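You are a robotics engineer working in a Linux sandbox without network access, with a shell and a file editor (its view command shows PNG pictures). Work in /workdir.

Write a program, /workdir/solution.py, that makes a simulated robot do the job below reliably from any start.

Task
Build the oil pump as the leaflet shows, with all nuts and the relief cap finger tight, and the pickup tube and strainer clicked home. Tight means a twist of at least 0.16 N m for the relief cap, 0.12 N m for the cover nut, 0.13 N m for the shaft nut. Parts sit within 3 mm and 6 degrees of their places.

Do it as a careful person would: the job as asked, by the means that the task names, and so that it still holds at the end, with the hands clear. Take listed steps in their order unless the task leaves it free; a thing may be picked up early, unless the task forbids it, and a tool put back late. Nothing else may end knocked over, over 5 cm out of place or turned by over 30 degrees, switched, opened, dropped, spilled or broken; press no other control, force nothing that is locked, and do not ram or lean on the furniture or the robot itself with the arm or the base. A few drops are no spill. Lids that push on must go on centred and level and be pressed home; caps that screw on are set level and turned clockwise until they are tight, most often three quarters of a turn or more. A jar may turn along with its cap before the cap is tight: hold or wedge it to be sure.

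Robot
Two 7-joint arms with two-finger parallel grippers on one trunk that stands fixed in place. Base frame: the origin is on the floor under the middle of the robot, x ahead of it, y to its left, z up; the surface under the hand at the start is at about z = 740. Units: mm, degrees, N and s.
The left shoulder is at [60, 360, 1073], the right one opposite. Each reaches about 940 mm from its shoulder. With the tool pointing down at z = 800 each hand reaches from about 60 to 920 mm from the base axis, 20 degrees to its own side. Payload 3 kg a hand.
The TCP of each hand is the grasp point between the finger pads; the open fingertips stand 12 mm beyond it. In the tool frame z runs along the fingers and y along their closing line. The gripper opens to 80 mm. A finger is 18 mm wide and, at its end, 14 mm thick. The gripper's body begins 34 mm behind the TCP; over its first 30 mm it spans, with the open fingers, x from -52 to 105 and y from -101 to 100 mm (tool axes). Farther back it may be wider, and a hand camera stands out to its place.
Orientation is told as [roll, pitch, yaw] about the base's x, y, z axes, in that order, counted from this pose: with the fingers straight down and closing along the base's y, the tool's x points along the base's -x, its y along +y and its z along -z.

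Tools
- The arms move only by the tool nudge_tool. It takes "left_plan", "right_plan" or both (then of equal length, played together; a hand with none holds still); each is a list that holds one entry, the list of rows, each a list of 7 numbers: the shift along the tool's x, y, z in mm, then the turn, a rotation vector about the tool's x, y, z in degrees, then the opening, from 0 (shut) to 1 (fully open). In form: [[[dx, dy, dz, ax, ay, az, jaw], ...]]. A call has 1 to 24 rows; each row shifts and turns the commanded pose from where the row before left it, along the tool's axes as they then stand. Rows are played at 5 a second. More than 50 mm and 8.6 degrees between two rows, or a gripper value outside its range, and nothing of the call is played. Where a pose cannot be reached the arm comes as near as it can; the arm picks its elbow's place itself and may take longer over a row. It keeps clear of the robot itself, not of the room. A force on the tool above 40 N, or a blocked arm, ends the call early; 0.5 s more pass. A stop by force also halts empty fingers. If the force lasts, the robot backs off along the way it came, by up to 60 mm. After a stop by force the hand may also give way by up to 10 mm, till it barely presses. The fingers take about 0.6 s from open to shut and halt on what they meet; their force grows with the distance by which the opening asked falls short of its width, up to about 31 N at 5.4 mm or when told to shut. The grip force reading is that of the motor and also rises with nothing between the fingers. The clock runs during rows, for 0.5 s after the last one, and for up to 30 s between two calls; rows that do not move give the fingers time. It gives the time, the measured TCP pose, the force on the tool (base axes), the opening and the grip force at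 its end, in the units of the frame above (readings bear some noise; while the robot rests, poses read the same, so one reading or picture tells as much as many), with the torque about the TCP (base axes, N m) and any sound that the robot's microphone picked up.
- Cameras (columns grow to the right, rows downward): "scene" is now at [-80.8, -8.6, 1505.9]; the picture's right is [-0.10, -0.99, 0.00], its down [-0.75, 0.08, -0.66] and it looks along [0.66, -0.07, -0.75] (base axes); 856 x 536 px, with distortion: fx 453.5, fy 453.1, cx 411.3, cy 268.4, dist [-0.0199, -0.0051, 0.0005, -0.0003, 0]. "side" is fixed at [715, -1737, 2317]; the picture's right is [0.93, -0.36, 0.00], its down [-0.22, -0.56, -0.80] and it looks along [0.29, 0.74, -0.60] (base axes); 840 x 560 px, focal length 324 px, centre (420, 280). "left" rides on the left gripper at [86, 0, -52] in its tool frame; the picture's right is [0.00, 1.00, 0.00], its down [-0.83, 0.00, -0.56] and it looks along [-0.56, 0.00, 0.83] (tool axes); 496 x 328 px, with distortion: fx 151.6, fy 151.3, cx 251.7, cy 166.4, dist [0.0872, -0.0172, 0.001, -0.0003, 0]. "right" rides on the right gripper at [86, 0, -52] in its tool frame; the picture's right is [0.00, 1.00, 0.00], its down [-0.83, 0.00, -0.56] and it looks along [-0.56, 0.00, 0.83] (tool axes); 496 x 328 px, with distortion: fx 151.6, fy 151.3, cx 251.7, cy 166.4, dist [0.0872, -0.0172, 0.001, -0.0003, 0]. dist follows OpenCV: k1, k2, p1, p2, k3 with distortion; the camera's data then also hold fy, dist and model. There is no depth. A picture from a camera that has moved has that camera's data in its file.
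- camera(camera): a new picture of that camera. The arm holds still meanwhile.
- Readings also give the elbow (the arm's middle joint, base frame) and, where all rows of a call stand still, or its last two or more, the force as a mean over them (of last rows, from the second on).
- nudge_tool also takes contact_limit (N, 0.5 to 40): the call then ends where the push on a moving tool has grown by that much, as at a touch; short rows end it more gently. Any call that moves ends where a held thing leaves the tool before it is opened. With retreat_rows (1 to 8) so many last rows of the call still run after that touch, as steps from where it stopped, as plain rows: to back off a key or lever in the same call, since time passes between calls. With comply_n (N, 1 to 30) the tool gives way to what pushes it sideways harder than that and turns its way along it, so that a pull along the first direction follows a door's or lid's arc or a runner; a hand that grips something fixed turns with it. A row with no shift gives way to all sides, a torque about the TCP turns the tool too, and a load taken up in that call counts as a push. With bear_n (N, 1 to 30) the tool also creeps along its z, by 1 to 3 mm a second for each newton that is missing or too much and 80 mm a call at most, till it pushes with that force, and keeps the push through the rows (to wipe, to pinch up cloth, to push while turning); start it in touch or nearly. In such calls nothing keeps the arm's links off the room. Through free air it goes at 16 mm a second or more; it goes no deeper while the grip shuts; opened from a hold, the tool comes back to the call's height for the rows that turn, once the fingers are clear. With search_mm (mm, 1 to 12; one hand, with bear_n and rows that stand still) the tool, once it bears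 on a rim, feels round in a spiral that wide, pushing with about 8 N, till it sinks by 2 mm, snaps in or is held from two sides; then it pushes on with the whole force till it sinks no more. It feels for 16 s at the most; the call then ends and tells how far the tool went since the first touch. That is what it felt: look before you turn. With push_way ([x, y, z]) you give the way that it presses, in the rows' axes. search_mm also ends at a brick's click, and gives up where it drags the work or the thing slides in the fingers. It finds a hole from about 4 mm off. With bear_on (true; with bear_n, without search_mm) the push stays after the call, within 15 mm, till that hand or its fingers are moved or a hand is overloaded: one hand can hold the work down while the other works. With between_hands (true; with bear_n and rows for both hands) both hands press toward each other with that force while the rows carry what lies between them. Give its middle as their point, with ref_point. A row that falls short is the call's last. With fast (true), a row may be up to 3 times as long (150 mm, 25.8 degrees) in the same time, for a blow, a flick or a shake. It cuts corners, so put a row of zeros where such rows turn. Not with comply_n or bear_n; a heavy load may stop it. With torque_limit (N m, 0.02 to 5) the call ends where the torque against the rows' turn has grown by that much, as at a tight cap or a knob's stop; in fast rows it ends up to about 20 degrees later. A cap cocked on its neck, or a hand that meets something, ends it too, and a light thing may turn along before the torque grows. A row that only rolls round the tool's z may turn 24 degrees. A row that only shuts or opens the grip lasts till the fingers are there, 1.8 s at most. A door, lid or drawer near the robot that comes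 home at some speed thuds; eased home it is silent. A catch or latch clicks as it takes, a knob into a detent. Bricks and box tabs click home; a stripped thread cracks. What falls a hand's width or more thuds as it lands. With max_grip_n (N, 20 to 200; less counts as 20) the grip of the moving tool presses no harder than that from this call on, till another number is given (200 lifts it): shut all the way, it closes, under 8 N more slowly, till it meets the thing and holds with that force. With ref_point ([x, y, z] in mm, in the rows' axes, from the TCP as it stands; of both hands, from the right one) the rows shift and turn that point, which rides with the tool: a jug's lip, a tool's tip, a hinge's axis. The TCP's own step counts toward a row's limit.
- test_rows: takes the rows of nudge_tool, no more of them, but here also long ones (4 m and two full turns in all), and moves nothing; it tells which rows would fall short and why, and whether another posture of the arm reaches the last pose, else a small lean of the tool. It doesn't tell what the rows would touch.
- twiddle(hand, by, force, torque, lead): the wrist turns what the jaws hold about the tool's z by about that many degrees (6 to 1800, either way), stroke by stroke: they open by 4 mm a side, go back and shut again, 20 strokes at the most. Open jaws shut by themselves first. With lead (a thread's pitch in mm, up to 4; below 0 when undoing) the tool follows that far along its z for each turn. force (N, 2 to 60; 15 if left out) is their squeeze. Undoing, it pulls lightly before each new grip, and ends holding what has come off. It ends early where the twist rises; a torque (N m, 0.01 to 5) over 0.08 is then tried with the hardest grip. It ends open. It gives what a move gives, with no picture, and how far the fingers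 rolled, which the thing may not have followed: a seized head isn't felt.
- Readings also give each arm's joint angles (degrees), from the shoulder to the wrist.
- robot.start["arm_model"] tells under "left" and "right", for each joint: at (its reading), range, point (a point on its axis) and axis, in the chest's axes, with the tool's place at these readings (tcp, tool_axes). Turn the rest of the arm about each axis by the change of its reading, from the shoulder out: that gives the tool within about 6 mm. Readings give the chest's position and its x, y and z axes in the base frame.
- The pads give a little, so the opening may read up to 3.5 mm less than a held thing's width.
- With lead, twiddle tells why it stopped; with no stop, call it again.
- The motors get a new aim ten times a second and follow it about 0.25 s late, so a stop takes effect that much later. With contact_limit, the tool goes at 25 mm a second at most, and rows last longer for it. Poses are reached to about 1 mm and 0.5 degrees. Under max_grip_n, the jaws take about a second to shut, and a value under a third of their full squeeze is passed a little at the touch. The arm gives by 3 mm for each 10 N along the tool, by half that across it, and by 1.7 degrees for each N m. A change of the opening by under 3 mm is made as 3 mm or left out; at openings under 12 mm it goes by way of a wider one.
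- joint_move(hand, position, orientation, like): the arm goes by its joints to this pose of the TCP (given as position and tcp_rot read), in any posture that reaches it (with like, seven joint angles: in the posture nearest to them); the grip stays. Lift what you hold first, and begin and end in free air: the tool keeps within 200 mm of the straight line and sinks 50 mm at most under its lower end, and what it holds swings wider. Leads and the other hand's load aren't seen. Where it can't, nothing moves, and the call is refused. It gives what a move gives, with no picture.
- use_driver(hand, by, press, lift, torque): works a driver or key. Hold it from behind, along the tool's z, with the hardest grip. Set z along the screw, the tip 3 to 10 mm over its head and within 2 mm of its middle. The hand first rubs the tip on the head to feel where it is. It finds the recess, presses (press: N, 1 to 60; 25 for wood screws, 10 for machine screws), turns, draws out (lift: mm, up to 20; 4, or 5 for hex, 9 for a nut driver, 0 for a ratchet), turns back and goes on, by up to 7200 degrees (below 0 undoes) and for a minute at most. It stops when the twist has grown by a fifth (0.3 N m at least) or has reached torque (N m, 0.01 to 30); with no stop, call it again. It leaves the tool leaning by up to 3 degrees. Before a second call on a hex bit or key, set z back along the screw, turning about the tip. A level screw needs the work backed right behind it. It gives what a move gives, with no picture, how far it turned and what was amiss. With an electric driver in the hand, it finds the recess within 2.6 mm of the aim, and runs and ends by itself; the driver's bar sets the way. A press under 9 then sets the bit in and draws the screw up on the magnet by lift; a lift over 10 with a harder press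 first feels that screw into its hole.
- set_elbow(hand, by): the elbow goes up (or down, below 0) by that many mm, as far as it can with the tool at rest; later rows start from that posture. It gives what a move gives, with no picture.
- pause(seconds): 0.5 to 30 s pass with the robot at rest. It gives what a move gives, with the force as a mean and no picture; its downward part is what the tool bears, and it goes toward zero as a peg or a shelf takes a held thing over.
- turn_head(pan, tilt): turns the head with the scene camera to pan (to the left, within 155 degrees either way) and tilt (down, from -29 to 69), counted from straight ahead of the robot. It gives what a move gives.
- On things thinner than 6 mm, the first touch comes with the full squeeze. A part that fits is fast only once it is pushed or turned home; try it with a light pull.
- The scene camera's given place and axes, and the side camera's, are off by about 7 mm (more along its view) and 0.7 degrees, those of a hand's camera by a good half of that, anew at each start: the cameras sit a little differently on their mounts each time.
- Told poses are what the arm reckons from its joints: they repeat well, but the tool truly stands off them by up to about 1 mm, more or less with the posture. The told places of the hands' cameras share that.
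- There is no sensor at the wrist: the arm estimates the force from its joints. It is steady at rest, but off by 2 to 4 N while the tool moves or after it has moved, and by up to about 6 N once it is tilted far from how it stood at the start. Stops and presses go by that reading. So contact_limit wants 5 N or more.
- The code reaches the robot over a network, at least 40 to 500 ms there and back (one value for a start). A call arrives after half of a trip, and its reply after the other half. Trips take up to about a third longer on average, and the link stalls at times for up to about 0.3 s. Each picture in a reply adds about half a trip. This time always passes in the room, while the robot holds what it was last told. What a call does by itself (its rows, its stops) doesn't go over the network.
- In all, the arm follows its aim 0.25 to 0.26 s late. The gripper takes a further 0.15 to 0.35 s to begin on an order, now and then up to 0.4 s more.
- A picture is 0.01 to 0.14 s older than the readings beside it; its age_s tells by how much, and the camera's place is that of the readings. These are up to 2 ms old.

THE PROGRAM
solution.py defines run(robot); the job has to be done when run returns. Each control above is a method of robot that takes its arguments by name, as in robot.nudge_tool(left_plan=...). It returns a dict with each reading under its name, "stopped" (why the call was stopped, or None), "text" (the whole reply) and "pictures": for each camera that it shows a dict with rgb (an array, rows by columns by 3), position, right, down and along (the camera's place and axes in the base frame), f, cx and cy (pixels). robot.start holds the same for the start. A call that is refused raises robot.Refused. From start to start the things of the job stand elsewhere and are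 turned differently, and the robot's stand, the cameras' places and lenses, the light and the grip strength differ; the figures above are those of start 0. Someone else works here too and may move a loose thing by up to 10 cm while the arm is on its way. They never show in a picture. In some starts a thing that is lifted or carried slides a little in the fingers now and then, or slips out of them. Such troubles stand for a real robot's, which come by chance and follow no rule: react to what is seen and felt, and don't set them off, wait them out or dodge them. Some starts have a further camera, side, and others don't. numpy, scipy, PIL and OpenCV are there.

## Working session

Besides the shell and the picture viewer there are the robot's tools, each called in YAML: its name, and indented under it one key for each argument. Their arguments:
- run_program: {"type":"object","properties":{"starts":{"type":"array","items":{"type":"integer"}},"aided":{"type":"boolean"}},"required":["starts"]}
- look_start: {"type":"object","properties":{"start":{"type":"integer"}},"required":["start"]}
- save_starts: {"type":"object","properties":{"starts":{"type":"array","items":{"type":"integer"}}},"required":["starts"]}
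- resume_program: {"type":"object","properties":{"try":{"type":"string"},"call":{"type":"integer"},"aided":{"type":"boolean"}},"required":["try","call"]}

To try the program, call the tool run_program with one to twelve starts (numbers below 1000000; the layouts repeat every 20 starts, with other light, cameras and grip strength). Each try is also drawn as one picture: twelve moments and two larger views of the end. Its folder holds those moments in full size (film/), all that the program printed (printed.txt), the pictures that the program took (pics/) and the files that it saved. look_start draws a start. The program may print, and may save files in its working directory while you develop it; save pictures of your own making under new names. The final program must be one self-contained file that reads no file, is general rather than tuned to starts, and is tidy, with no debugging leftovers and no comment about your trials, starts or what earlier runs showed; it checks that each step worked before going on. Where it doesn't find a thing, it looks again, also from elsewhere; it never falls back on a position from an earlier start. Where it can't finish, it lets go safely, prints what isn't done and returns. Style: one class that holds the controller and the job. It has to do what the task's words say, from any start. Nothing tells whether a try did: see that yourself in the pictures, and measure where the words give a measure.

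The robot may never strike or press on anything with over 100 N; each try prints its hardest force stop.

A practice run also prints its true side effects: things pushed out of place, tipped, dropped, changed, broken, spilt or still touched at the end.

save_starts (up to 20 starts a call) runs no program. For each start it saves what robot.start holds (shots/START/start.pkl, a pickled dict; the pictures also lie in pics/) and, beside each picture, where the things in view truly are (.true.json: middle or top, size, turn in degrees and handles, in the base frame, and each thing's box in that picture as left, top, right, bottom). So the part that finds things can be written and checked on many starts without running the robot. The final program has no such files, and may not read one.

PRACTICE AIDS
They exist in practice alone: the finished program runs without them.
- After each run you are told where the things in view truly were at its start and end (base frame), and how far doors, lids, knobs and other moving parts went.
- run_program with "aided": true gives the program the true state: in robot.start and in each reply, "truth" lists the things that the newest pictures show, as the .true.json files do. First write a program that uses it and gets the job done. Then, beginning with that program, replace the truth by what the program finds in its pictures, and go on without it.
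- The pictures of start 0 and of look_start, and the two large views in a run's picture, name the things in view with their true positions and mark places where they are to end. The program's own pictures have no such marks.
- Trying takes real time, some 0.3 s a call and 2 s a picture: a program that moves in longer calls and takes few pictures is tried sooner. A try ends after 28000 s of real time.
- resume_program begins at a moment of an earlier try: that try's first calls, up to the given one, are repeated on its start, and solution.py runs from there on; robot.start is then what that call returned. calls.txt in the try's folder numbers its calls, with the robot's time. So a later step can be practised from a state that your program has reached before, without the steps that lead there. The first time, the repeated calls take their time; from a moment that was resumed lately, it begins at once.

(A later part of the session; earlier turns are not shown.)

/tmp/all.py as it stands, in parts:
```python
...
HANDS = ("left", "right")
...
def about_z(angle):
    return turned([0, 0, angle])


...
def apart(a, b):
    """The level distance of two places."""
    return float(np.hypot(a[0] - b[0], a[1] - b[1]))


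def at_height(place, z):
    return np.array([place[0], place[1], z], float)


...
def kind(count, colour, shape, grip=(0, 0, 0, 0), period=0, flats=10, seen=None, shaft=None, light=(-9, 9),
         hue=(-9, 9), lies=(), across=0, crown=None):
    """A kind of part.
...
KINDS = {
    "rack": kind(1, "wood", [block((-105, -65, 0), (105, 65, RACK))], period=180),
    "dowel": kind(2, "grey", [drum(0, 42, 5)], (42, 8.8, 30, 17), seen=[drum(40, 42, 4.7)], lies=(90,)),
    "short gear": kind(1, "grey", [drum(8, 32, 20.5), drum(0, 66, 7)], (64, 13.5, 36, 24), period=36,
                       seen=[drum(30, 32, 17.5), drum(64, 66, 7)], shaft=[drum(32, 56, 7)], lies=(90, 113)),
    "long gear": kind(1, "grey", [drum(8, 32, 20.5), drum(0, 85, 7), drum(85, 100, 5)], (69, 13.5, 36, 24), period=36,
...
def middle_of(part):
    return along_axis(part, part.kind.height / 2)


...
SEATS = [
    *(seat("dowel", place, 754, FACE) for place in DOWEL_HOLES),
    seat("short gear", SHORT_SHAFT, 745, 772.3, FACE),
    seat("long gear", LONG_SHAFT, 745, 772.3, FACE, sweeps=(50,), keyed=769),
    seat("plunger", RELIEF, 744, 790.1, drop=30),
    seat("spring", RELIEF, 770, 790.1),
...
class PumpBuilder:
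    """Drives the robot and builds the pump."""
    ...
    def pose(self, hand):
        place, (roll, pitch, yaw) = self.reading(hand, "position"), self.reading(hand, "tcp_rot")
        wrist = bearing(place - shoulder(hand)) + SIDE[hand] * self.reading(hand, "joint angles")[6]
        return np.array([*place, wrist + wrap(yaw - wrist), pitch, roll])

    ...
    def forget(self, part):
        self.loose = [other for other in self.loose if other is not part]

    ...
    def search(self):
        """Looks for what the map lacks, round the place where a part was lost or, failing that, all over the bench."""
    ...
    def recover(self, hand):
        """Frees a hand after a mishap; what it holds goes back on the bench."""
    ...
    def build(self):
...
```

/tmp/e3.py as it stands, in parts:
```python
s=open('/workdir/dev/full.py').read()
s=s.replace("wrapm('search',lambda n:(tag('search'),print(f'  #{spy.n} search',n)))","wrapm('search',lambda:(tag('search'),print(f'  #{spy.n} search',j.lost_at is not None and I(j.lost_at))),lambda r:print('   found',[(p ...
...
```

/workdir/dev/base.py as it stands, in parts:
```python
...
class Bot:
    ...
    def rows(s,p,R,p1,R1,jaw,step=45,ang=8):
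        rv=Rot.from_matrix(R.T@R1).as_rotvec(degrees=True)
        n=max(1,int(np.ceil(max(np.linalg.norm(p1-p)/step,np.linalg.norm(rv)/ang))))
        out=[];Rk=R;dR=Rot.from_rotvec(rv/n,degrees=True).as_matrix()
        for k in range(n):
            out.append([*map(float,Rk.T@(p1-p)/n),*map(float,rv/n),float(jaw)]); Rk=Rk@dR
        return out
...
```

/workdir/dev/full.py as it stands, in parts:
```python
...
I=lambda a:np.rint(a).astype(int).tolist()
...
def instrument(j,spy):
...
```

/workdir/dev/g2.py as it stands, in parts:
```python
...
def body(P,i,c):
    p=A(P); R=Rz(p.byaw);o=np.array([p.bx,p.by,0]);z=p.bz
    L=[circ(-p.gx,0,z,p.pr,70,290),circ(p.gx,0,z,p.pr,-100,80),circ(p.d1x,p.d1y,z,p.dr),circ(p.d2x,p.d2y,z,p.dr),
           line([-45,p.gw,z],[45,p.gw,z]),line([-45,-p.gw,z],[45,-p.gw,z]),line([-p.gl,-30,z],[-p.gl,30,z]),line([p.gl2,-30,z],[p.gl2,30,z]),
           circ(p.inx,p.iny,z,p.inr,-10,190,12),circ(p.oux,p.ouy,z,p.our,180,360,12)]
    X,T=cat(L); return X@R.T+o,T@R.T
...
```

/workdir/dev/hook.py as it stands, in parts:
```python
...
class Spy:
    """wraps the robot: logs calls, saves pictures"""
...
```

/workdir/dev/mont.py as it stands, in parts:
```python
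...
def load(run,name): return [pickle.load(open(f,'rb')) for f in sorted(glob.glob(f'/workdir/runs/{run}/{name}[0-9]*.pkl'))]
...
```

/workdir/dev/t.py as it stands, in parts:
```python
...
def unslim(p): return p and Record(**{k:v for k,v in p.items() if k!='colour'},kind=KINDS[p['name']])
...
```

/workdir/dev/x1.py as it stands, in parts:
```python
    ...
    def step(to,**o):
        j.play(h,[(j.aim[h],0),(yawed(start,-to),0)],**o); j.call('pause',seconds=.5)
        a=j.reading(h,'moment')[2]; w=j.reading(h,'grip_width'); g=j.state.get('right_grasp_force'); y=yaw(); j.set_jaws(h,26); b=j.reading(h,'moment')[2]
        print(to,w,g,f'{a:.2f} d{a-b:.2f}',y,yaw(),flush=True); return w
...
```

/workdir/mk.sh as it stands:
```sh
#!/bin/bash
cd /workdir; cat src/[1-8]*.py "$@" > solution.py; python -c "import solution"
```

```bash
cd /workdir; cat > dev/chaos.py <<'E'
exec_full=run
def run(robot):
    import random
    spy=Spy(robot); j=PumpBuilder(spy); spy.job=j; t0=time.process_time(); instrument(j,spy)
    rng=random.Random(int(robot.start['pictures']['left']['rgb'].sum())); st=Record(armed=None,done=set(),fails=0)
    grasp,call,fit=j.grasp,j.call,j.fit
    def grasp2(plan):
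        grasp(plan)
        if j.fitted not in st.done and plan.direct and rng.random()<(.5 if plan.part.name=='cover nut' else 1): st.armed=4 if rng.random()<.25 else rng.randint(5,14)
        if plan.direct: st.done.add(j.fitted)
    def call2(control,**kw):
        h=[h for h in HANDS if h+'_plan' in kw and j.held[h]]
        if st.armed and h:
            h=h[0]; rows=kw[h+'_plan'][0]; k=max(min(st.armed-2,len(rows)-2),0); st.armed=None; w=min(j.held[h].kind.width+14,80)/80
            call(control,**{h+'_plan':[rows[:k]+[r[:6]+[w] for r in rows[k:k+3]]]})
            call(control,**{h+'_plan':[[[0]*7]]})
            print(f'#{spy.n} DROP',j.held[h].name,I(j.pose(h)[:3]),'body frame',I((j.pose(h)[:3]-at_height(j.body,0))@about_z(j.body[2]))[:2]); print('> DROP',file=spy.log)
            return 'dropped'
        return call(control,**kw)
    j.grasp,j.call=grasp2,call2
    def attempt(step,name):
        seen=[]
        for _ in range(9):
            try:
                for hand in set(HANDS)-j.parked if j.troubled else (): j.recover(hand)
                j.troubled=False; step(); return True
            except (Mishap,robot.Refused) as e:
                j.troubled=True; seen.append(str(e))
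                if 'slipped' not in str(e) or len(seen)>1: print(f'  #{spy.n} {name}: {e}')
                if seen.count(str(e))>=2+('slipped' in str(e)): break
        print(f'#{spy.n} FAILED',name)
        if name in('survey','cover','long gear','tube','drive gear'): return False
        if name in KINDS:
            j.begun=None; j.lost_at=None
            if sum(p.name==name for p in j.loose)>=sum(s.name==name for s in SEATS[j.fitted:]): j.forget([p for p in j.loose if p.name==name][0])
        return True
    j.attempt=attempt
    try: j.build()
    except Exception: traceback.print_exc(file=__import__('sys').stdout)
    print(f"end t{j.state['clock']:.0f} cpu{time.process_time()-t0:.0f} calls{spy.n}")
E
./mk.sh dev/hook.py dev/full.py dev/chaos.py
```

```text
(no output)
```

run_program:
  starts: [141,143,145,147,150,152,154,157]
  aided: true

```text
start 141: the program ran to its end; ended at 1625 s after 761 calls; force stops 0; side effects: none; picture: runs/031_start141/film.png
truly, at the start (base frame, mm): oil pump body middle [600.0, -132.0, 772.0], turned 2.0 degrees; dowel middle [530.0, 210.0, 765.0], turned -97.0 degrees; dowel middle [524.0, 161.0, 765.0], turned -97.0 degrees; long-shaft gear middle [668.0, 272.0, 790.0], turned -14.0 degrees; short-shaft gear middle [672.0, 62.0, 759.0], turned 82.0 degrees; relief plunger middle [700.0, 145.0, 753.0], turned -111.0 degrees; relief spring middle [497.0, -11.0, 758.0], turned 120.0 degrees; pump cover middle [645.0, -407.0, 752.0], turned -175.0 degrees; flanged bush middle [426.0, 211.0, 752.0], turned 115.0 degrees; flanged bush middle [748.0, -119.0, 752.0], turned 40.0 degrees; drive gear middle [427.0, -111.0, 750.0], turned -23.0 degrees; relief cap middle [427.0, 71.0, 755.0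], turned -34.0 degrees; cover nut middle [553.0, -253.0, 745.0], turned -34.0 degrees; cover nut middle [524.0, -333.0, 745.0], turned 11.0 degrees; cover nut middle [411.0, -205.0, 745.0], turned -146.0 degrees; cover nut middle [517.0, -380.0, 745.0], turned -75.0 degrees
truly, at the end (base frame, mm): oil pump body middle [600.0, -132.0, 772.0], turned 2.0 degrees; dowel middle [646.0, -29.0, 745.0], turned -46.0 degrees; dowel middle [523.0, -135.0, 775.0], turned -98.0 degrees; long-shaft gear middle [560.0, -135.0, 795.0], turned -85.0 degrees; short-shaft gear middle [465.0, 295.0, 771.0], turned 137.0 degrees; relief plunger middle [592.0, -87.0, 793.0], turned -109.0 degrees; pump cover middle [578.0, -136.0, 808.0], turned 2.0 degrees; flanged bush middle [426.0, 211.0, 752.0], turned 115.0 degrees; flanged bush middle [748.0, -119.0, 752.0], turned 40.0 degrees; drive gear middle [427.0, -111.0, 750.0], turned -23.0 degrees; relief cap middle [674.0, -130.0, 796.0], turned -28.0 degrees; cover nut middle [553.0, -253.0, 745.0], turned -34.0 degrees; cover nut middle [524.0, -333.0, 745.0], turned 11.0 degrees; cover nut middle [411.0, -205.0, 745.0], turned -146.0 degrees; cover nut middle [517.0, -380.0, 745.0], turned -75.0 degrees; shaft nut middle [425.0, -425.0, 745.0], turned 178.0 degrees
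t gear
  #221 hover doubt short gear
  #224 short gear: the fingers did not close on it
  #224 recover left
  #225 search [470, 296, 773]
   found [('short gear', [462, 299, 773], 0, 0.35)]
  #237 hover doubt short gear
  #241 hover doubt short gear
  #244 short gear: the fingers did not close on it
#244 FAILED short gear
  #244 recover left
#253 DROP long gear [661, 183, 909] body frame [97, 312]
  #253 recover left
  #253 search [661, 183, 909]
   found [('long gear', [666, 273, 790], 0, 0.62)]
#289 DROP plunger [544, -161, 890] body frame [-33, -27]
  #289 recover left
  #290 search [544, -161, 890]
   found [('strainer', [439, -499, 746], 0, 0.73)]
  #352 plunger: it was not found
  #352 recover left
  #352 search False
   found [('strainer', [439, -499, 746], 0, 0.73)]
  #404 plunger: it was not found
#404 FAILED plunger
  #404 recover right
#412 DROP spring [579, -82, 858] body frame [6, 51]
  #412 recover right
  #413 search [579, -82, 858]
   found [('spring', [576, -41, 748], 90, 0.87)]
  #432 set down spring 11
  #436 search [450, -260, 759]
   found [('spring', [453, -259, 758], 0, 0.89)]
  #452 SLID spring tool [-0.3, 0.1, 0.2] tilt 179
  #459 proud spring -4.8
  #460 spring: it stands -5 mm off its seat
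  #460 recover right
  #461 take again spring
  #466 spring: it is not in its place
  #466 recover right
  #467 search [675, -129, 808]
   found [('strainer', [439, -499, 746], 0, 0.73)]
  #527 spring: it was not found
  #527 recover right
  #527 search False
   found [('spring', [927, -503, 748], 90, 0.36)]
  #576 spring: there is no way to take it
  #576 recover left
  #576 search [927, -503, 748]
   found [('strainer', [439, -499, 746], 0, 0.73)]
  #635 spring: it was not found
#635 FAILED spring
  #635 recover left
#646 DROP relief cap [519, -51, 855] body frame [-55, 84]
  #646 recover right
  #647 search [519, -51, 855]
   found [('relief cap', [497, -22, 756], 0, 0.67)]
#700 DROP cover [637, -359, 885] body frame [52, -228]
  #700 recover right
  #701 search [637, -359, 885]
   found [('cover', [641, -375, 752], 0, 0.77)]
  #733 proud cover 13.7
  #743 cover: it stands 13 mm off its seat
  #743 recover right
  #744 take again cover
  #752 cover: the pump's body was not found
  #752 recover right
  #752 take again cover
  #760 cover: the pump's body was not found
#760 FAILED cover
  #760 recover right
Not fitted: cover, bush, bush, cover nut, cover nut, cover nut, cover nut, drive gear, shaft nut, tube, strainer
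end t1624 cpu296 calls761

start 143: the program ran to its end; ended at 1401 s after 720 calls; force stops 0; side effects: none; picture: runs/031_start143/film.png
truly, at the start (base frame, mm): oil pump body middle [565.0, -64.0, 772.0], turned -179.0 degrees; dowel middle [649.0, 303.0, 765.0], turned -87.0 degrees; dowel middle [652.0, 253.0, 765.0], turned -87.0 degrees; long-shaft gear middle [583.0, 68.0, 790.0], turned 115.0 degrees; short-shaft gear middle [493.0, 122.0, 773.0], turned -108.0 degrees; relief plunger middle [573.0, 135.0, 753.0], turned 139.0 degrees; relief spring middle [679.0, 29.0, 758.0], turned 111.0 degrees; pump cover middle [760.0, -169.0, 752.0], turned 99.0 degrees; flanged bush middle [526.0, 332.0, 752.0], turned -51.0 degrees; flanged bush middle [551.0, 398.0, 752.0], turned 34.0 degrees; drive gear middle [605.0, -192.0, 750.0], turned 54.0 degrees; relief cap middle [728.0, -13.0, 755.0], turned 107.0 degrees; cover nut middle [559.0, -315.0, 745.0], turned -145.0 degrees; cover nut middle [774.0, -291.0, 745.0], turned 150.0 degrees; cover nut middle [498.0, -276.0, 745.0], turned 41.0 degrees; cover nut middle [674.0, -281.0, 745.0], turned 138.0 degrees
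truly, at the end (base frame, mm): oil pump body middle [565.0, -64.0, 772.0], turned -179.0 degrees; dowel middle [497.0, -209.0, 745.0], turned -62.0 degrees; dowel middle [642.0, -63.0, 775.0], turned -86.0 degrees; long-shaft gear middle [606.0, -63.0, 795.0], turned 173.0 degrees; short-shaft gear middle [570.0, -64.0, 778.0], turned 64.0 degrees; relief plunger middle [621.0, -93.0, 793.0], turned 110.0 degrees; relief spring middle [555.0, -86.0, 798.0], turned 63.0 degrees; pump cover middle [600.0, -130.0, 790.0], turned -179.0 degrees; flanged bush middle [526.0, 332.0, 752.0], turned -51.0 degrees; flanged bush middle [551.0, 398.0, 752.0], turned 34.0 degrees; drive gear middle [605.0, -192.0, 750.0], turned 55.0 degrees; relief cap middle [491.0, -65.0, 796.0], turned -19.0 degrees; cover nut middle [559.0, -315.0, 745.0], turned -145.0 degrees; cover nut middle [774.0, -291.0, 745.0], turned 150.0 degrees; cover nut middle [498.0, -276.0, 745.0], turned 41.0 degrees; cover nut middle [674.0, -281.0, 745.0], turned 138.0 degrees
, 745], 90, 0.68)]
  #132 dowel: there is no way to take it
#132 FAILED dowel
  #132 recover left
  #134 short gear: it is no longer where it was seen
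  #134 recover left
  #135 search [494, 121, 773]
   found [('short gear', [470, 207, 759], 113, 0.5)]
  #151 set down short gear 90
  #166 set down short gear 0.0
#179 DROP short gear [575, -19, 922] body frame [12, -46]
  #179 short gear: it slipped out of the fingers
  #179 recover left
  #179 search [575, -19, 922]
   found [('short gear', [546, 72, 773], 0, 0.51)]
#212 DROP long gear [608, -29, 875] body frame [-21, -35]
  #212 recover right
  #213 search [608, -29, 875]
   found [('long gear', [603, 90, 756], 103, 0.55)]
  #226 hover doubt long gear
  #230 hover doubt long gear
  #232 set down long gear 90
  #245 set down long gear 0.0
  #254 long gear: it is no longer where it was seen
  #254 recover left
  #255 search [510, 190, 790]
   found [('long gear', [507, 142, 756], 103, 0.46)]
  #269 set down long gear 0.0
#300 DROP plunger [623, -84, 858] body frame [-35, 21]
  #300 recover left
  #301 search [623, -84, 858]
   found [('drive gear', [603, -193, 750], 0, 0.63)]
  #362 plunger: it was not found
  #362 recover left
  #362 search False
   found [('drive gear', [603, -193, 750], 0, 0.63)]
  #413 plunger: it was not found
#413 FAILED plunger
  #413 recover right
#422 DROP spring [558, -92, 859] body frame [31, 26]
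  #422 recover left
  #423 search [558, -92, 859]
   found [('drive gear', [603, -193, 750], 0, 0.63)]
  #485 spring: it was not found
  #485 recover left
  #485 search False
   found [('spring', [997, -374, 748], 90, 0.72)]
  #535 spring: there is no way to take it
  #535 recover right
  #535 search [997, -374, 748]
   found [('spring', [969, -400, 748], 90, 0.42)]
  #539 spring: there is no way to take it
#539 FAILED spring
  #539 recover right
#547 DROP relief cap [704, -17, 830] body frame [-117, -45]
  #547 recover right
  #548 search [704, -17, 830]
   found [('relief cap', [715, -15, 756], 0, 0.74)]
#605 DROP cover [603, -72, 884] body frame [-16, 9]
  #605 recover right
  #606 search [603, -72, 884]
   found [('drive gear', [603, -193, 750], 0, 0.63)]
  #667 cover: it was not found
  #667 recover right
  #667 search False
   found [('drive gear', [603, -193, 750], 0, 0.63)]
  #718 cover: it was not found
#718 FAILED cover
  #718 recover left
Not fitted: cover, bush, bush, cover nut, cover nut, cover nut, cover nut, drive gear, shaft nut, tube, strainer
end t1400 cpu311 calls720

start 145: the program ran to its end; ended at 1475 s after 756 calls; force stops 0; side effects: none; picture: runs/031_start145/film.png
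truly, at the start (base frame, mm): oil pump body middle [545.0, 28.0, 772.0], turned -170.0 degrees; dowel middle [631.0, 338.0, 765.0], turned -91.0 degrees; dowel middle [631.0, 288.0, 765.0], turned -91.0 degrees; long-shaft gear middle [494.0, 308.0, 790.0], turned 22.0 degrees; short-shaft gear middle [450.0, 189.0, 773.0], turned 57.0 degrees; relief plunger middle [697.0, 46.0, 753.0], turned 96.0 degrees; relief spring middle [412.0, -13.0, 758.0], turned -26.0 degrees; pump cover middle [737.0, -255.0, 752.0], turned -114.0 degrees; flanged bush middle [556.0, 145.0, 752.0], turned 86.0 degrees; flanged bush middle [536.0, 404.0, 752.0], turned 100.0 degrees; drive gear middle [728.0, -93.0, 750.0], turned 169.0 degrees; relief cap middle [513.0, -172.0, 755.0], turned -85.0 degrees; cover nut middle [589.0, -106.0, 745.0], turned 38.0 degrees; cover nut middle [541.0, -404.0, 745.0], turned -151.0 degrees; cover nut middle [612.0, -351.0, 745.0], turned 67.0 degrees; cover nut middle [470.0, -76.0, 745.0], turned -34.0 degrees
truly, at the end (base frame, mm): oil pump body middle [545.0, 28.0, 772.0], turned -170.0 degrees; dowel middle [620.0, 42.0, 775.0], turned -91.0 degrees; long-shaft gear middle [585.0, 36.0, 795.0], turned 18.0 degrees; short-shaft gear middle [535.0, 12.0, 799.0], turned 91.0 degrees; relief plunger middle [531.0, -17.0, 793.0], turned 118.0 degrees; relief spring middle [525.0, 41.0, 798.0], turned -25.0 degrees; pump cover middle [597.0, -34.0, 789.0], turned -165.0 degrees; flanged bush middle [556.0, 145.0, 752.0], turned 86.0 degrees; flanged bush middle [536.0, 404.0, 752.0], turned 100.0 degrees; drive gear middle [728.0, -93.0, 750.0], turned 169.0 degrees; relief cap middle [551.0, 33.0, 773.0], turned -88.0 degrees; cover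 nut middle [589.0, -106.0, 745.0], turned 38.0 degrees; cover nut middle [541.0, -404.0, 745.0], turned -151.0 degrees; cover nut middle [612.0, -351.0, 745.0], turned 67.0 degrees; cover nut middle [470.0, -76.0, 745.0], turned -34.0 degrees; shaft nut middle [463.0, -283.0, 745.0], turned -40.0 degrees
o way to take it
#127 FAILED dowel
  #127 recover left
#135 DROP short gear [589, -3, 859] body frame [-15, 39]
  #135 recover left
  #136 search [589, -3, 859]
   found [('short gear', [922, -535, 759], 113, 0.23)]
  #196 short gear: there is no way to take it
  #196 recover right
  #196 search [922, -535, 759]
   found [('short gear', [960, -386, 773], 0, 0.32)]
  #204 short gear: there is no way to take it
#204 FAILED short gear
  #204 recover right
#213 DROP long gear [531, 207, 889] body frame [5, -179]
  #213 recover left
  #214 search [531, 207, 889]
   found [('long gear', [510, 263, 790], 0, 0.61)]
#249 DROP plunger [547, -2, 858] body frame [27, 31]
  #249 recover left
  #250 search [547, -2, 858]
   found [('relief cap', [513, -172, 756], 0, 0.65)]
  #310 plunger: it was not found
  #310 recover right
  #310 search False
   found [('plunger', [389, 507, 753], 0, 0.29)]
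  #362 plunger: it is no longer where it was seen
  #362 recover left
  #363 search [389, 507, 753]
   found [('relief cap', [513, -172, 756], 0, 0.65)]
  #420 plunger: it was not found
#420 FAILED plunger
  #420 recover right
#428 DROP spring [589, 67, 878] body frame [-27, -30]
  #428 recover right
  #429 search [589, 67, 878]
   found [('spring', [1025, -377, 748], 90, 0.52)]
  #493 spring: there is no way to take it
  #493 recover right
  #493 search [1025, -377, 748]
   found [('spring', [957, -396, 748], 90, 0.36)]
  #497 spring: there is no way to take it
#497 FAILED spring
  #497 recover right
#505 DROP relief cap [575, 72, 858] body frame [-14, -38]
  #505 recover right
  #506 search [575, 72, 858]
   found [('relief cap', [386, 91, 757], 90, 0.28)]
  #519 relief cap: it is no longer where it was seen
  #519 recover right
  #520 search [386, 91, 757]
   found [('strainer', [645, -452, 746], 0, 0.7)]
  #580 relief cap: it was not found
  #580 recover right
  #580 search False
   found [('strainer', [645, -452, 746], 0, 0.7)]
  #629 relief cap: it was not found
#629 FAILED relief cap
  #629 recover left
#641 DROP cover [568, 31, 884] body frame [0, 1]
  #641 recover right
  #642 search [568, 31, 884]
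   found [('strainer', [645, -452, 746], 0, 0.7)]
  #704 cover: it was not found
  #704 recover right
  #704 search False
   found [('strainer', [645, -452, 746], 0, 0.7)]
  #754 cover: it was not found
#754 FAILED cover
  #754 recover left
Not fitted: cover, bush, bush, cover nut, cover nut, cover nut, cover nut, drive gear, shaft nut, tube, strainer
end t1474 cpu324 calls756

start 147: the program ran to its end; ended at 1512 s after 836 calls; force stops 0; side effects: none; picture: runs/031_start147/film.png
truly, at the start (base frame, mm): oil pump body middle [492.0, -110.0, 772.0], turned -90.0 degrees; dowel middle [589.0, 225.0, 765.0], turned -82.0 degrees; dowel middle [596.0, 176.0, 765.0], turned -82.0 degrees; long-shaft gear middle [439.0, 102.0, 790.0], turned -157.0 degrees; short-shaft gear middle [336.0, -38.0, 773.0], turned -5.0 degrees; relief plunger middle [598.0, -224.0, 753.0], turned 159.0 degrees; relief spring middle [600.0, -296.0, 758.0], turned -106.0 degrees; pump cover middle [417.0, -332.0, 752.0], turned -78.0 degrees; flanged bush middle [365.0, 19.0, 752.0], turned 108.0 degrees; flanged bush middle [483.0, 25.0, 752.0], turned 149.0 degrees; drive gear middle [634.0, -114.0, 750.0], turned 161.0 degrees; relief cap middle [377.0, -126.0, 755.0], turned -142.0 degrees; cover nut middle [542.0, -306.0, 745.0], turned -144.0 degrees; cover nut middle [384.0, -190.0, 745.0], turned 83.0 degrees; cover nut middle [530.0, -601.0, 745.0], turned -110.0 degrees; cover nut middle [533.0, -438.0, 745.0], turned 103.0 degrees
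truly, at the end (base frame, mm): oil pump body middle [492.0, -110.0, 772.0], turned -90.0 degrees; long-shaft gear middle [493.0, -68.0, 795.0], turned -132.0 degrees; short-shaft gear middle [450.0, -102.0, 801.0], turned 123.0 degrees; pump cover middle [497.0, -86.0, 825.0], turned -90.0 degrees; flanged bush middle [365.0, 19.0, 752.0], turned 108.0 degrees; flanged bush middle [483.0, 25.0, 752.0], turned 149.0 degrees; drive gear middle [422.0, 251.0, 750.0], turned -120.0 degrees; relief cap middle [377.0, -126.0, 755.0], turned -142.0 degrees; cover nut middle [542.0, -306.0, 745.0], turned -144.0 degrees; cover nut middle [384.0, -190.0, 745.0], turned 83.0 degrees; cover nut middle [530.0, -601.0, 745.0], turned -110.0 degrees; cover nut middle [533.0, -438.0, 745.0], turned 103.0 degrees; shaft nut middle [374.0, -515.0, 745.0], turned 167.0 degrees; pickup tube middle [478.0, 139.0, 759.0], turned 78.0 degrees; strainer middle [716.0, -428.0, 746.0], turned -35.0 degrees; tray middle [680.0, 670.0, 757.0], turned -90.0 degrees
ecover right
  #271 search [820, -654, 760]
   found [('short gear', [860, -470, 773], 0, 0.33)]
  #279 short gear: there is no way to take it
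#279 FAILED short gear
  #279 recover right
#289 DROP long gear [452, -30, 889] body frame [-56, -40]
  #289 recover right
  #290 search [452, -30, 889]
   found [('long gear', [438, 67, 756], 103, 0.49)]
  #305 set down long gear 90
  #314 long gear: it is no longer where it was seen
  #314 recover right
  #315 search [420, 280, 760]
   found [('long gear', [412, 281, 756], 103, 0.51)]
  #335 set down long gear 0.0
  #353 SLID long gear tool [1.5, -0.1, -0.8] tilt 4
  #371 proud long gear 6.4
#392 DROP plunger [511, -51, 858] body frame [-35, 19]
  #392 recover right
  #393 search [511, -51, 858]
   found [('tube', [479, 139, 759], 77.1, 0.75)]
  #452 plunger: it was not found
  #452 recover right
  #452 search False
   found [('tube', [479, 139, 759], 77.1, 0.75)]
  #505 plunger: it was not found
#505 FAILED plunger
  #505 recover left
#514 DROP spring [514, -50, 878] body frame [-36, 22]
  #514 recover right
  #515 search [514, -50, 878]
   found [('spring', [580, -116, 748], 90, 0.75)]
  #532 set down drive gear 0.0
  #542 set down spring 11
  #547 search [600, -80, 759]
   found [('spring', [602, -82, 758], 0, 0.84)]
  #572 proud spring -4.5
  #573 spring: it stands -4 mm off its seat
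  #573 recover right
  #574 take again spring
  #579 spring: it is not in its place
  #579 recover right
  #580 search [493, -183, 808]
   found [('drive gear', [420, 250, 750], 0.0, 0.0)]
  #637 spring: it was not found
  #637 recover left
  #637 search False
   found [('drive gear', [420, 250, 750], 0.0, 0.0)]
  #689 spring: it was not found
#689 FAILED spring
  #689 recover right
  #695 relief cap: the fingers met something on their way down
  #695 recover right
  #696 search [376, -125, 756]
   found [('relief cap', [376, -125, 756], 0, 0.73)]
  #712 relief cap: the fingers met something on their way down
#712 FAILED relief cap
  #712 recover right
#723 DROP cover [491, -86, 881] body frame [0, 0]
  #723 recover right
  #724 search [491, -86, 881]
   found [('drive gear', [420, 250, 750], 0.0, 0.0)]
  #783 cover: it was not found
  #783 recover right
  #783 search False
   found [('drive gear', [420, 250, 750], 0.0, 0.0)]
  #834 cover: it was not found
#834 FAILED cover
  #834 recover left
Not fitted: cover, bush, bush, cover nut, cover nut, cover nut, cover nut, drive gear, shaft nut, tube, strainer
end t1512 cpu314 calls836

start 150: the program ran to its end; ended at 1578 s after 676 calls; force stops 0; side effects: none; picture: runs/031_start150/film.png
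truly, at the start (base frame, mm): oil pump body middle [707.0, -81.0, 772.0], turned -128.0 degrees; dowel middle [609.0, 240.0, 765.0], turned -98.0 degrees; dowel middle [603.0, 190.0, 765.0], turned -98.0 degrees; long-shaft gear middle [468.0, 266.0, 790.0], turned -98.0 degrees; short-shaft gear middle [551.0, -53.0, 773.0], turned -85.0 degrees; relief plunger middle [777.0, 224.0, 753.0], turned -3.0 degrees; relief spring middle [461.0, -1.0, 758.0], turned 0.0 degrees; pump cover middle [634.0, -494.0, 752.0], turned 5.0 degrees; flanged bush middle [496.0, -46.0, 752.0], turned -82.0 degrees; flanged bush middle [455.0, 209.0, 752.0], turned -53.0 degrees; drive gear middle [649.0, -361.0, 750.0], turned 160.0 degrees; relief cap middle [477.0, -116.0, 755.0], turned 52.0 degrees; cover nut middle [562.0, -401.0, 745.0], turned 179.0 degrees; cover nut middle [451.0, -256.0, 745.0], turned 99.0 degrees; cover nut middle [520.0, -176.0, 745.0], turned -141.0 degrees; cover nut middle [683.0, -257.0, 745.0], turned 26.0 degrees
truly, at the end (base frame, mm): oil pump body middle [707.0, -81.0, 772.0], turned -128.0 degrees; dowel middle [604.0, 225.0, 759.0], turned 157.0 degrees; dowel middle [755.0, -20.0, 775.0], turned -125.0 degrees; long-shaft gear middle [732.0, -49.0, 795.0], turned -67.0 degrees; short-shaft gear middle [711.0, -77.0, 778.0], turned -95.0 degrees; relief plunger middle [717.0, -53.0, 787.0], turned -177.0 degrees; relief spring middle [802.0, -79.0, 747.0], turned -129.0 degrees; pump cover middle [661.0, -560.0, 752.0], turned -179.0 degrees; flanged bush middle [496.0, -46.0, 752.0], turned -82.0 degrees; flanged bush middle [455.0, 209.0, 752.0], turned -53.0 degrees; drive gear middle [649.0, -361.0, 750.0], turned 160.0 degrees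; relief cap middle [680.0, -40.0, 796.0], turned 90.0 degrees; cover nut middle [562.0, -401.0, 745.0], turned 179.0 degrees; cover nut middle [451.0, -256.0, 745.0], turned 99.0 degrees; cover nut middle [520.0, -176.0, 745.0], turned -141.0 degrees; cover nut middle [683.0, -257.0, 745.0], turned 26.0 degrees
1.5
  #109 dowel: it is no longer where it was seen
  #109 recover right
  #110 search [586, 197, 765]
   found [('dowel', [605, 226, 759], 90, 0.81)]
  #121 dowel: there is no way to take it
  #121 recover left
  #121 search [605, 226, 759]
   found [('dowel', [605, 225, 759], 90, 0.76)]
  #129 dowel: there is no way to take it
#129 FAILED dowel
  #129 recover left
#138 DROP short gear [631, -46, 925] body frame [43, -81]
  #138 recover right
  #138 search [631, -46, 925]
   found [('short gear', [553, -53, 773], 0, 0.56)]
#173 DROP long gear [576, 158, 889] body frame [-85, -250]
  #173 recover right
  #174 search [576, 158, 889]
   found [('long gear', [517, 217, 790], 0, 0.6)]
#210 DROP plunger [717, -103, 857] body frame [35, 21]
  #210 recover left
  #211 search [717, -103, 857]
   found [('bush', [497, -45, 752], 0, 0.71)]
  #271 plunger: it was not found
  #271 recover left
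  #271 search False
   found [('bush', [497, -45, 752], 0, 0.71)]
  #321 plunger: it was not found
#321 FAILED plunger
  #321 recover right
#329 DROP spring [759, -47, 858] body frame [-35, 20]
  #329 recover right
  #330 search [759, -47, 858]
   found [('bush', [497, -45, 752], 0, 0.71)]
  #390 spring: it was not found
  #390 recover right
  #390 search False
   found [('spring', [998, -434, 748], 90, 0.71)]
  #440 spring: there is no way to take it
  #440 recover left
  #440 search [998, -434, 748]
   found [('spring', [972, -441, 748], 90, 0.36)]
  #447 spring: there is no way to take it
#447 FAILED spring
  #447 recover right
#455 DROP relief cap [700, -28, 859] body frame [-14, -38]
  #455 recover right
  #456 search [700, -28, 859]
   found [('bush', [497, -45, 752], 0, 0.71)]
  #516 relief cap: it was not found
  #516 recover right
  #516 search False
   found [('bush', [497, -45, 752], 0, 0.71)]
  #570 relief cap: it was not found
#570 FAILED relief cap
  #570 recover left
#583 DROP cover [651, -450, 866] body frame [349, 183]
  #583 recover right
  #584 search [651, -450, 866]
   found [('cover', [635, -494, 752], 0, 0.85)]
  #601 cover: it slipped out of the fingers
  #601 recover right
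  #603 search [645, -470, 885]
   found [('cover', [635, -494, 752], 0, 0.86)]
  #635 cover: it did not go in
  #635 recover right
  #636 set down cover 0
  #668 cover: it did not go in
#668 FAILED cover
  #668 recover right
  #669 set down cover 0
Not fitted: cover, bush, bush, cover nut, cover nut, cover nut, cover nut, drive gear, shaft nut, tube, strainer
end t1577 cpu237 calls676

start 152: the program ran to its end; ended at 551 s after 215 calls; force stops 0; side effects: none; picture: runs/031_start152/film.png
truly, at the start (base frame, mm): oil pump body middle [510.0, -193.0, 772.0], turned -90.0 degrees; dowel middle [471.0, 114.0, 765.0], turned -99.0 degrees; dowel middle [464.0, 65.0, 765.0], turned -99.0 degrees; long-shaft gear middle [410.0, 208.0, 790.0], turned -101.0 degrees; short-shaft gear middle [613.0, -81.0, 773.0], turned -77.0 degrees; relief plunger middle [474.0, 180.0, 753.0], turned -45.0 degrees; relief spring middle [522.0, 210.0, 758.0], turned 150.0 degrees; pump cover middle [667.0, -257.0, 752.0], turned 91.0 degrees; flanged bush middle [378.0, 144.0, 752.0], turned -155.0 degrees; flanged bush middle [636.0, 118.0, 752.0], turned 172.0 degrees; drive gear middle [653.0, -459.0, 750.0], turned -24.0 degrees; relief cap middle [401.0, -280.0, 755.0], turned -11.0 degrees; cover nut middle [416.0, -339.0, 745.0], turned -128.0 degrees; cover nut middle [386.0, -213.0, 745.0], turned -125.0 degrees; cover nut middle [572.0, -419.0, 745.0], turned 133.0 degrees; cover nut middle [572.0, -533.0, 745.0], turned -64.0 degrees
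truly, at the end (base frame, mm): oil pump body middle [510.0, -193.0, 772.0], turned -90.0 degrees; dowel middle [510.0, -116.0, 775.0], turned -100.0 degrees; dowel middle [513.0, -88.0, 770.0], turned -110.0 degrees; long-shaft gear middle [367.0, 174.0, 756.0], turned -110.0 degrees; short-shaft gear middle [510.0, -188.0, 778.0], turned -178.0 degrees; relief plunger middle [474.0, 180.0, 753.0], turned -45.0 degrees; relief spring middle [522.0, 210.0, 758.0], turned 150.0 degrees; pump cover middle [667.0, -257.0, 752.0], turned 91.0 degrees; flanged bush middle [356.0, 140.0, 752.0], turned -126.0 degrees; flanged bush middle [636.0, 118.0, 752.0], turned 172.0 degrees; drive gear middle [653.0, -459.0, 750.0], turned -24.0 degrees; relief cap middle [401.0, -280.0, 755.0], turned -11.0 degrees; cover nut middle [416.0, -339.0, 745.0], turned -128.0 degrees; cover nut middle [386.0, -213.0, 745.0], turned -125.0 degrees; cover nut middle [572.0, -419.0, 745.0], turned 133.0 degrees; cover nut middle [572.0, -533.0, 745.0], turned -64.0 degrees
survey t148 n19 []
#79 DROP dowel [534, -119, 905] body frame [-51, 24]
  #79 recover right
  #79 search [534, -119, 905]
   found [('dowel', [510, -94, 761], 0, 0.63)]
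  #106 dowel: there is no way to take it
  #106 recover left
  #107 search [510, -94, 761]
   found [('dowel', [512, -95, 761], 0, 0.64)]
  #116 dowel: there is no way to take it
#116 FAILED dowel
  #116 recover right
#124 DROP short gear [509, -129, 883] body frame [-41, 0]
  #124 recover right
  #125 search [509, -129, 883]
   found [('short gear', [618, -66, 760], 90, 0.6)]
  #140 set down short gear 0.0
#172 DROP long gear [450, 96, 890] body frame [-266, -60]
  #172 recover right
  #173 search [450, 96, 890]
   found [('long gear', [365, 175, 756], 103, 0.55)]
  #192 long gear: the fingers met something on their way down
  #192 recover right
  #193 search [365, 173, 756]
   found [('long gear', [364, 175, 756], 103, 0.55)]
  #212 long gear: the fingers met something on their way down
#212 FAILED long gear
  #212 recover right
Not fitted: long gear, plunger, spring, relief cap, cover, bush, bush, cover nut, cover nut, cover nut, cover nut, drive gear, shaft nut, tube, strainer
end t551 cpu136 calls215

start 154: the program ran to its end; ended at 2387 s after 1100 calls; force stops 1, the hardest at 40 N; side effects: none; picture: runs/031_start154/film.png
truly, at the start (base frame, mm): oil pump body middle [521.0, -60.0, 772.0], turned -87.0 degrees; dowel middle [585.0, 280.0, 765.0], turned -95.0 degrees; dowel middle [581.0, 230.0, 765.0], turned -95.0 degrees; long-shaft gear middle [663.0, -33.0, 790.0], turned -74.0 degrees; short-shaft gear middle [732.0, -76.0, 773.0], turned -118.0 degrees; relief plunger middle [609.0, -250.0, 753.0], turned 174.0 degrees; relief spring middle [571.0, -192.0, 758.0], turned 177.0 degrees; pump cover middle [711.0, -440.0, 752.0], turned -175.0 degrees; flanged bush middle [469.0, 204.0, 752.0], turned -39.0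 degrees; flanged bush middle [777.0, 164.0, 752.0], turned -170.0 degrees; drive gear middle [679.0, -284.0, 750.0], turned 119.0 degrees; relief cap middle [617.0, -171.0, 755.0], turned -99.0 degrees; cover nut middle [499.0, -367.0, 745.0], turned 82.0 degrees; cover nut middle [475.0, -251.0, 745.0], turned 150.0 degrees; cover nut middle [522.0, -412.0, 745.0], turned 65.0 degrees; cover nut middle [413.0, -207.0, 745.0], turned -141.0 degrees
truly, at the end (base frame, mm): oil pump body middle [521.0, -61.0, 772.0], turned -87.0 degrees; dowel middle [517.0, 16.0, 775.0], turned -88.0 degrees; long-shaft gear middle [519.0, -20.0, 795.0], turned 40.0 degrees; short-shaft gear middle [520.0, -55.0, 778.0], turned -123.0 degrees; relief spring middle [524.0, -135.0, 788.0], turned 26.0 degrees; pump cover middle [519.0, -38.0, 792.0], turned -87.0 degrees; flanged bush middle [479.0, -267.0, 752.0], turned -59.0 degrees; flanged bush middle [519.0, -20.0, 799.0], turned -167.0 degrees; drive gear middle [515.0, -96.0, 809.0], turned -169.0 degrees; relief cap middle [665.0, -45.0, 755.0], turned 90.0 degrees; cover nut middle [561.0, -93.0, 796.0], turned 89.0 degrees; cover nut middle [452.0, -232.0, 745.0], turned -106.0 degrees; cover nut middle [478.0, 17.0, 796.0], turned 135.0 degrees; cover nut middle [567.0, -20.0, 796.0], turned -108.0 degrees; shaft nut middle [426.0, 211.0, 745.0], turned 160.0 degrees; pickup tube middle [734.0, 71.0, 759.0], turned 168.0 degrees
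ht
  #557 search [680, -327, 885]
   found [('cover', [705, -411, 752], 0, 0.74)]
#593 DROP bush [528, -79, 859] body frame [41, 6]
  #593 recover left
  #594 search [528, -79, 859]
   found [('bush', [426, 200, 752], 80, np.float64(0.24))]
  #633 bush: the fingers did not close on it
  #633 recover left
  #634 search [425, 212, 752]
   found [('bush', [426, 212, 752], 180, np.float64(0.27))]
  #654 bush: the fingers did not close on it
#654 FAILED bush
  #654 recover left
#666 DROP cover nut [485, -13, 859] body frame [-27, -33]
  #666 recover right
  #667 search [485, -13, 859]
   found [('cover nut', [557, -151, 746], 180, 0.46)]
#761 DROP cover nut [481, -45, 858] body frame [4, -39]
  #761 recover right
  #762 search [481, -45, 858]
   found [('cover nut', [454, -110, 746], 0, 0.85)]
  #858 set down cover nut 0.0
  #867 cover nut: the fingers met something on their way down
  #867 recover right
  #868 search [449, -231, 746]
   found [('cover nut', [450, -231, 746], 0, 0.84)]
#886 DROP cover nut [480, -156, 876] body frame [115, -45]
  #886 cover nut: it slipped out of the fingers
  #886 recover right
  #887 search [480, -156, 876]
   found [('cover nut', [451, -231, 746], 0, 0.84)]
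  #903 cover nut: the fingers met something on their way down
#903 FAILED cover nut
  #903 recover right
  #904 cover nut: there is no way to take it
  #904 recover right
  #905 search [557, -151, 746]
   found [('cover nut', [452, -231, 746], 0, 0.83)]
#923 DROP cover nut [542, -4, 858] body frame [-33, 24]
  #923 cover nut: it slipped out of the fingers
  #923 recover right
  #924 search [542, -4, 858]
   found [('cover nut', [450, 15, 751], 110, 0.74)]
  #940 set down cover nut 32
  #944 search [450, -230, 750]
   found [('cover nut', [452, -232, 746], 0, 0.85)]
  #958 cover nut: the fingers met something on their way down
  #958 recover right
  #959 search [452, -234, 746]
   found [('cover nut', [452, -232, 746], 0, 0.85)]
  #973 cover nut: the fingers met something on their way down
#973 FAILED cover nut
  #973 recover right
#982 DROP drive gear [485, -61, 858] body frame [21, -35]
  #982 recover right
  #983 search [485, -61, 858]
   found [('shaft nut', [427, 210, 746], 0, 0.83)]
  #1044 drive gear: it was not found
  #1044 recover right
  #1044 search False
   found [('shaft nut', [427, 210, 746], 0, 0.83)]
  #1099 drive gear: it was not found
#1099 FAILED drive gear
  #1099 recover left
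Not fitted: drive gear, shaft nut, tube, strainer
end t2387 cpu734 calls1100

start 157: the program ran to its end; ended at 856 s after 442 calls; force stops 1, the hardest at 40 N; side effects: none; picture: runs/031_start157/film.png
truly, at the start (base frame, mm): oil pump body middle [510.0, -21.0, 772.0], turned 71.0 degrees; dowel middle [688.0, 305.0, 765.0], turned -90.0 degrees; dowel middle [688.0, 255.0, 765.0], turned -90.0 degrees; long-shaft gear middle [672.0, 6.0, 790.0], turned 137.0 degrees; short-shaft gear middle [855.0, 188.0, 773.0], turned 107.0 degrees; relief plunger middle [484.0, 122.0, 753.0], turned 98.0 degrees; relief spring middle [803.0, -42.0, 758.0], turned -36.0 degrees; pump cover middle [763.0, -374.0, 752.0], turned -7.0 degrees; flanged bush middle [561.0, 168.0, 752.0], turned 46.0 degrees; flanged bush middle [812.0, 369.0, 752.0], turned -175.0 degrees; drive gear middle [678.0, -95.0, 750.0], turned 167.0 degrees; relief cap middle [561.0, 283.0, 755.0], turned -154.0 degrees; cover nut middle [580.0, -283.0, 745.0], turned -44.0 degrees; cover nut middle [598.0, -346.0, 745.0], turned 62.0 degrees; cover nut middle [711.0, -168.0, 745.0], turned 72.0 degrees; cover nut middle [507.0, -492.0, 745.0], turned -110.0 degrees
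truly, at the end (base frame, mm): oil pump body middle [510.0, -22.0, 772.0], turned 71.0 degrees; dowel middle [485.0, -95.0, 775.0], turned -50.0 degrees; dowel middle [528.0, 5.0, 775.0], turned -90.0 degrees; long-shaft gear middle [497.0, -60.0, 795.0], turned 116.0 degrees; short-shaft gear middle [508.0, -27.0, 778.0], turned 44.0 degrees; pump cover middle [594.0, -127.0, 779.0], turned 47.0 degrees; flanged bush middle [561.0, 168.0, 752.0], turned 46.0 degrees; flanged bush middle [812.0, 369.0, 752.0], turned -175.0 degrees; drive gear middle [678.0, -95.0, 750.0], turned 167.0 degrees; relief cap middle [551.0, 18.0, 795.0], turned -157.0 degrees; cover nut middle [580.0, -283.0, 745.0], turned -44.0 degrees; cover nut middle [598.0, -346.0, 745.0], turned 62.0 degrees; cover nut middle [711.0, -168.0, 745.0], turned 72.0 degrees; cover nut middle [507.0, -492.0, 745.0], turned -110.0 degrees; shaft nut middle [516.0, -417.0, 745.0], turned 0.0 degrees; pickup tube middle [784.0, 67.0, 759.0], turned 62.0 degrees
survey t122 n19 []
#81 DROP dowel [671, 226, 906] body frame [309, -73]
  #81 recover left
  #81 search [671, 226, 906]
   found [('dowel', [689, 283, 775], 0, 0.7)]
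#115 DROP dowel [665, 183, 906] body frame [268, -79]
  #115 recover left
  #115 search [665, 183, 906]
   found [('dowel', [682, 239, 775], 0, 0.72)]
#148 DROP short gear [799, 129, 925] body frame [261, -222]
  #148 recover left
  #148 search [799, 129, 925]
   found [('short gear', [857, 183, 773], 0, 0.62)]
  #164 SLID short gear tool [0.8, 0.3, 0.2] tilt 8
  #178 hover doubt long gear
  #182 hover doubt long gear
#186 DROP long gear [537, -66, 874] body frame [-10, -39]
  #186 long gear: the left arm did not arrive: dropped
  #186 recover left
  #187 set down long gear 0.0
#219 DROP plunger [480, 45, 871] body frame [76, 50]
  #219 recover left
  #220 search [480, 45, 871]
   found [('plunger', [486, 121, 753], 0, 0.84)]
  #236 SLID plunger tool [-0.0, -1.0, -0.5] tilt 4
#249 DROP spring [480, -11, 879] body frame [23, 32]
  #249 recover right
  #250 search [480, -11, 879]
   found [('spring', [602, -88, 748], 90, 0.87)]
  #259 spring: there is no way to take it
  #259 recover left
  #259 search [602, -88, 748]
   found [('spring', [602, -87, 748], 90, 0.86)]
  #268 spring: there is no way to take it
#268 FAILED spring
  #268 recover right
#277 DROP relief cap [535, -69, 859] body frame [-14, -39]
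  #277 recover left
  #278 search [535, -69, 859]
   found [('bush', [562, 167, 752], 0, np.float64(0.66))]
  #340 relief cap: it was not found
  #340 recover left
  #340 search False
   found [('bush', [562, 167, 752], 0, np.float64(0.66))]
  #391 relief cap: it was not found
#391 FAILED relief cap
  #391 recover right
#401 DROP cover [564, -96, 885] body frame [-30, -75]
  #401 recover right
  #402 search [564, -96, 885]
   found [('cover', [604, -122, 752], 0, 0.34)]
  #415 cover: the right arm did not arrive: stopped in row 3 (right hand): the force on the tool passed its limit at 40 N (the readings are from after the stop); the commanded pose is now the measured one
  #415 recover right
  #421 cover: it is no longer where it was seen
  #421 recover right
  #422 search [604, -122, 752]
   found [('cover', [600, -121, 752], 0, 0.37)]
  #439 cover: it is no longer where it was seen
#439 FAILED cover
  #439 recover right
Not fitted: cover, bush, bush, cover nut, cover nut, cover nut, cover nut, drive gear, shaft nut, tube, strainer
end t856 cpu184 calls442
```

```bash
cd /workdir; cat > dev/b1.py <<'E'
exec(open('/workdir/dev/t.py').read())
import re
for r in sorted(glob.glob('/workdir/runs/02[4-9]_*')+glob.glob('/workdir/runs/030*')):
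    try: L=open(r+'/log.txt').read().split('\n')
    except: continue
    fit=''
    for i,l in enumerate(L):
        if l.startswith('> FIT'): fit=l[6:]
        if 'left the tool' in l:
            m=re.match(r'#(\d+) t([\d.]+) nudge(\d+) (\w) (\[.*?\])',l); row=re.search(r'in row (\d+)',l).group(1); n=int(m.group(1))
            plan=[x for x in L[:i] if x.startswith('> plan')][-1]; pick=np.array(eval(re.search(r'\[.*?\]',plan).group(0))[:3]); at=np.array(eval(m.group(5)))
            g=[x for x in L[:i] if x.startswith('#') and ' t' in x[:8]]; k=max(q for q,x in enumerate(g) if ' nudge1 ' in x and float(re.search(r' g(\d+)',x).group(1))>10); tg=float(re.search(r' t([\d.]+)',g[k]).group(1)); tp=float(re.search(r' t([\d.]+)',g[-1]).group(1))
            fs=[f for f in sorted(glob.glob(r+'/*.pkl')) if os.path.basename(f)[:4].isdigit() and int(os.path.basename(f)[:4])>n]; nm=fit.rsplit(' ',1)[0]
            d=pickle.load(open(fs[0],'rb')); b=d['body']; land=[f for f in fs if 'nadir' in f]
            p=[unslim(p) for p in pickle.load(open(land[0],'rb'))['loose'] if p['name']==nm] if land else []
            la=min((middle_of(q) for q in p),key=lambda q:apart(q,at)) if p else at*0
            print(r[-7:],f'{fit:14}',f'row {row}/{m.group(3)} dt {float(m.group(2))-tg:.1f} calls {len(g)-k}','moved',int(apart(at,pick)),'z',int(at[2]),'body fr',np.rint((at-at_height(b,0))@about_z(b[2]))[:2],'land',np.rint((la-at_height(b,0))@about_z(b[2]))[:2],'from pick',int(apart(la,pick)))
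E
python dev/b1.py
```

```text
Traceback (most recent call last):
  File "/workdir/dev/b1.py", line 12, in <module>
    g=[x for x in L[:i] if x.startswith('#') and ' t' in x[:8]]; k=max(q for q,x in enumerate(g) if ' nudge1 ' in x and float(re.search(r' g(\d+)',x).group(1))>10); tg=float(re.search(r' t([\d.]+)',g[k]).group(1)); tp=float(re.search(r' t([\d.]+)',g[-1]).group(1))
                                                                   ~~~^^^^^^^^^^^^^^^^^^^^^^^^^^^^^^^^^^^^^^^^^^^^^^^^^^^^^^^^^^^^^^^^^^^^^^^^^^^^^^^^^^^^^^^^^^^^^
  File "/workdir/dev/b1.py", line 12, in <genexpr>
    g=[x for x in L[:i] if x.startswith('#') and ' t' in x[:8]]; k=max(q for q,x in enumerate(g) if ' nudge1 ' in x and float(re.search(r' g(\d+)',x).group(1))>10); tg=float(re.search(r' t([\d.]+)',g[k]).group(1)); tp=float(re.search(r' t([\d.]+)',g[-1]).group(1))
                                                                                                                              ^^^^^^^^^^^^^^^^^^^^^^^^^^^^^
AttributeError: 'NoneType' object has no attribute 'group'
```

```bash
cd /workdir; sed -i "s/r' g(\\\\d+)'/r' g(-?\\\\d+)'/" dev/b1.py; python dev/b1.py 2>&1 | tail -30
```

```text
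Traceback (most recent call last):
  File "/workdir/dev/b1.py", line 12, in <module>
    g=[x for x in L[:i] if x.startswith('#') and ' t' in x[:8]]; k=max(q for q,x in enumerate(g) if ' nudge1 ' in x and float(re.search(r' g(-?\d+)',x).group(1))>10); tg=float(re.search(r' t([\d.]+)',g[k]).group(1)); tp=float(re.search(r' t([\d.]+)',g[-1]).group(1))
                                                                   ~~~^^^^^^^^^^^^^^^^^^^^^^^^^^^^^^^^^^^^^^^^^^^^^^^^^^^^^^^^^^^^^^^^^^^^^^^^^^^^^^^^^^^^^^^^^^^^^^^
  File "/workdir/dev/b1.py", line 12, in <genexpr>
    g=[x for x in L[:i] if x.startswith('#') and ' t' in x[:8]]; k=max(q for q,x in enumerate(g) if ' nudge1 ' in x and float(re.search(r' g(-?\d+)',x).group(1))>10); tg=float(re.search(r' t([\d.]+)',g[k]).group(1)); tp=float(re.search(r' t([\d.]+)',g[-1]).group(1))
                                                                                                                              ^^^^^^^^^^^^^^^^^^^^^^^^^^^^^^^
AttributeError: 'NoneType' object has no attribute 'group'
```

```bash
cd /workdir; sed -i "s/if ' nudge1 ' in x and float/if ' nudge1 ' in x and re.search(r' g\\\\d',x) and float/" dev/b1.py; python dev/b1.py 2>&1 | tail -30
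```

```text
Traceback (most recent call last):
  File "/workdir/dev/b1.py", line 12, in <module>
    g=[x for x in L[:i] if x.startswith('#') and ' t' in x[:8]]; k=max(q for q,x in enumerate(g) if ' nudge1 ' in x and re.search(r' g\d',x) and float(re.search(r' g(-?\d+)',x).group(1))>10); tg=float(re.search(r' t([\d.]+)',g[k]).group(1)); tp=float(re.search(r' t([\d.]+)',g[-1]).group(1))
                                                                   ~~~^^^^^^^^^^^^^^^^^^^^^^^^^^^^^^^^^^^^^^^^^^^^^^^^^^^^^^^^^^^^^^^^^^^^^^^^^^^^^^^^^^^^^^^^^^^^^^^^^^^^^^^^^^^^^^^^^^^^^^^^
ValueError: max() iterable argument is empty
```

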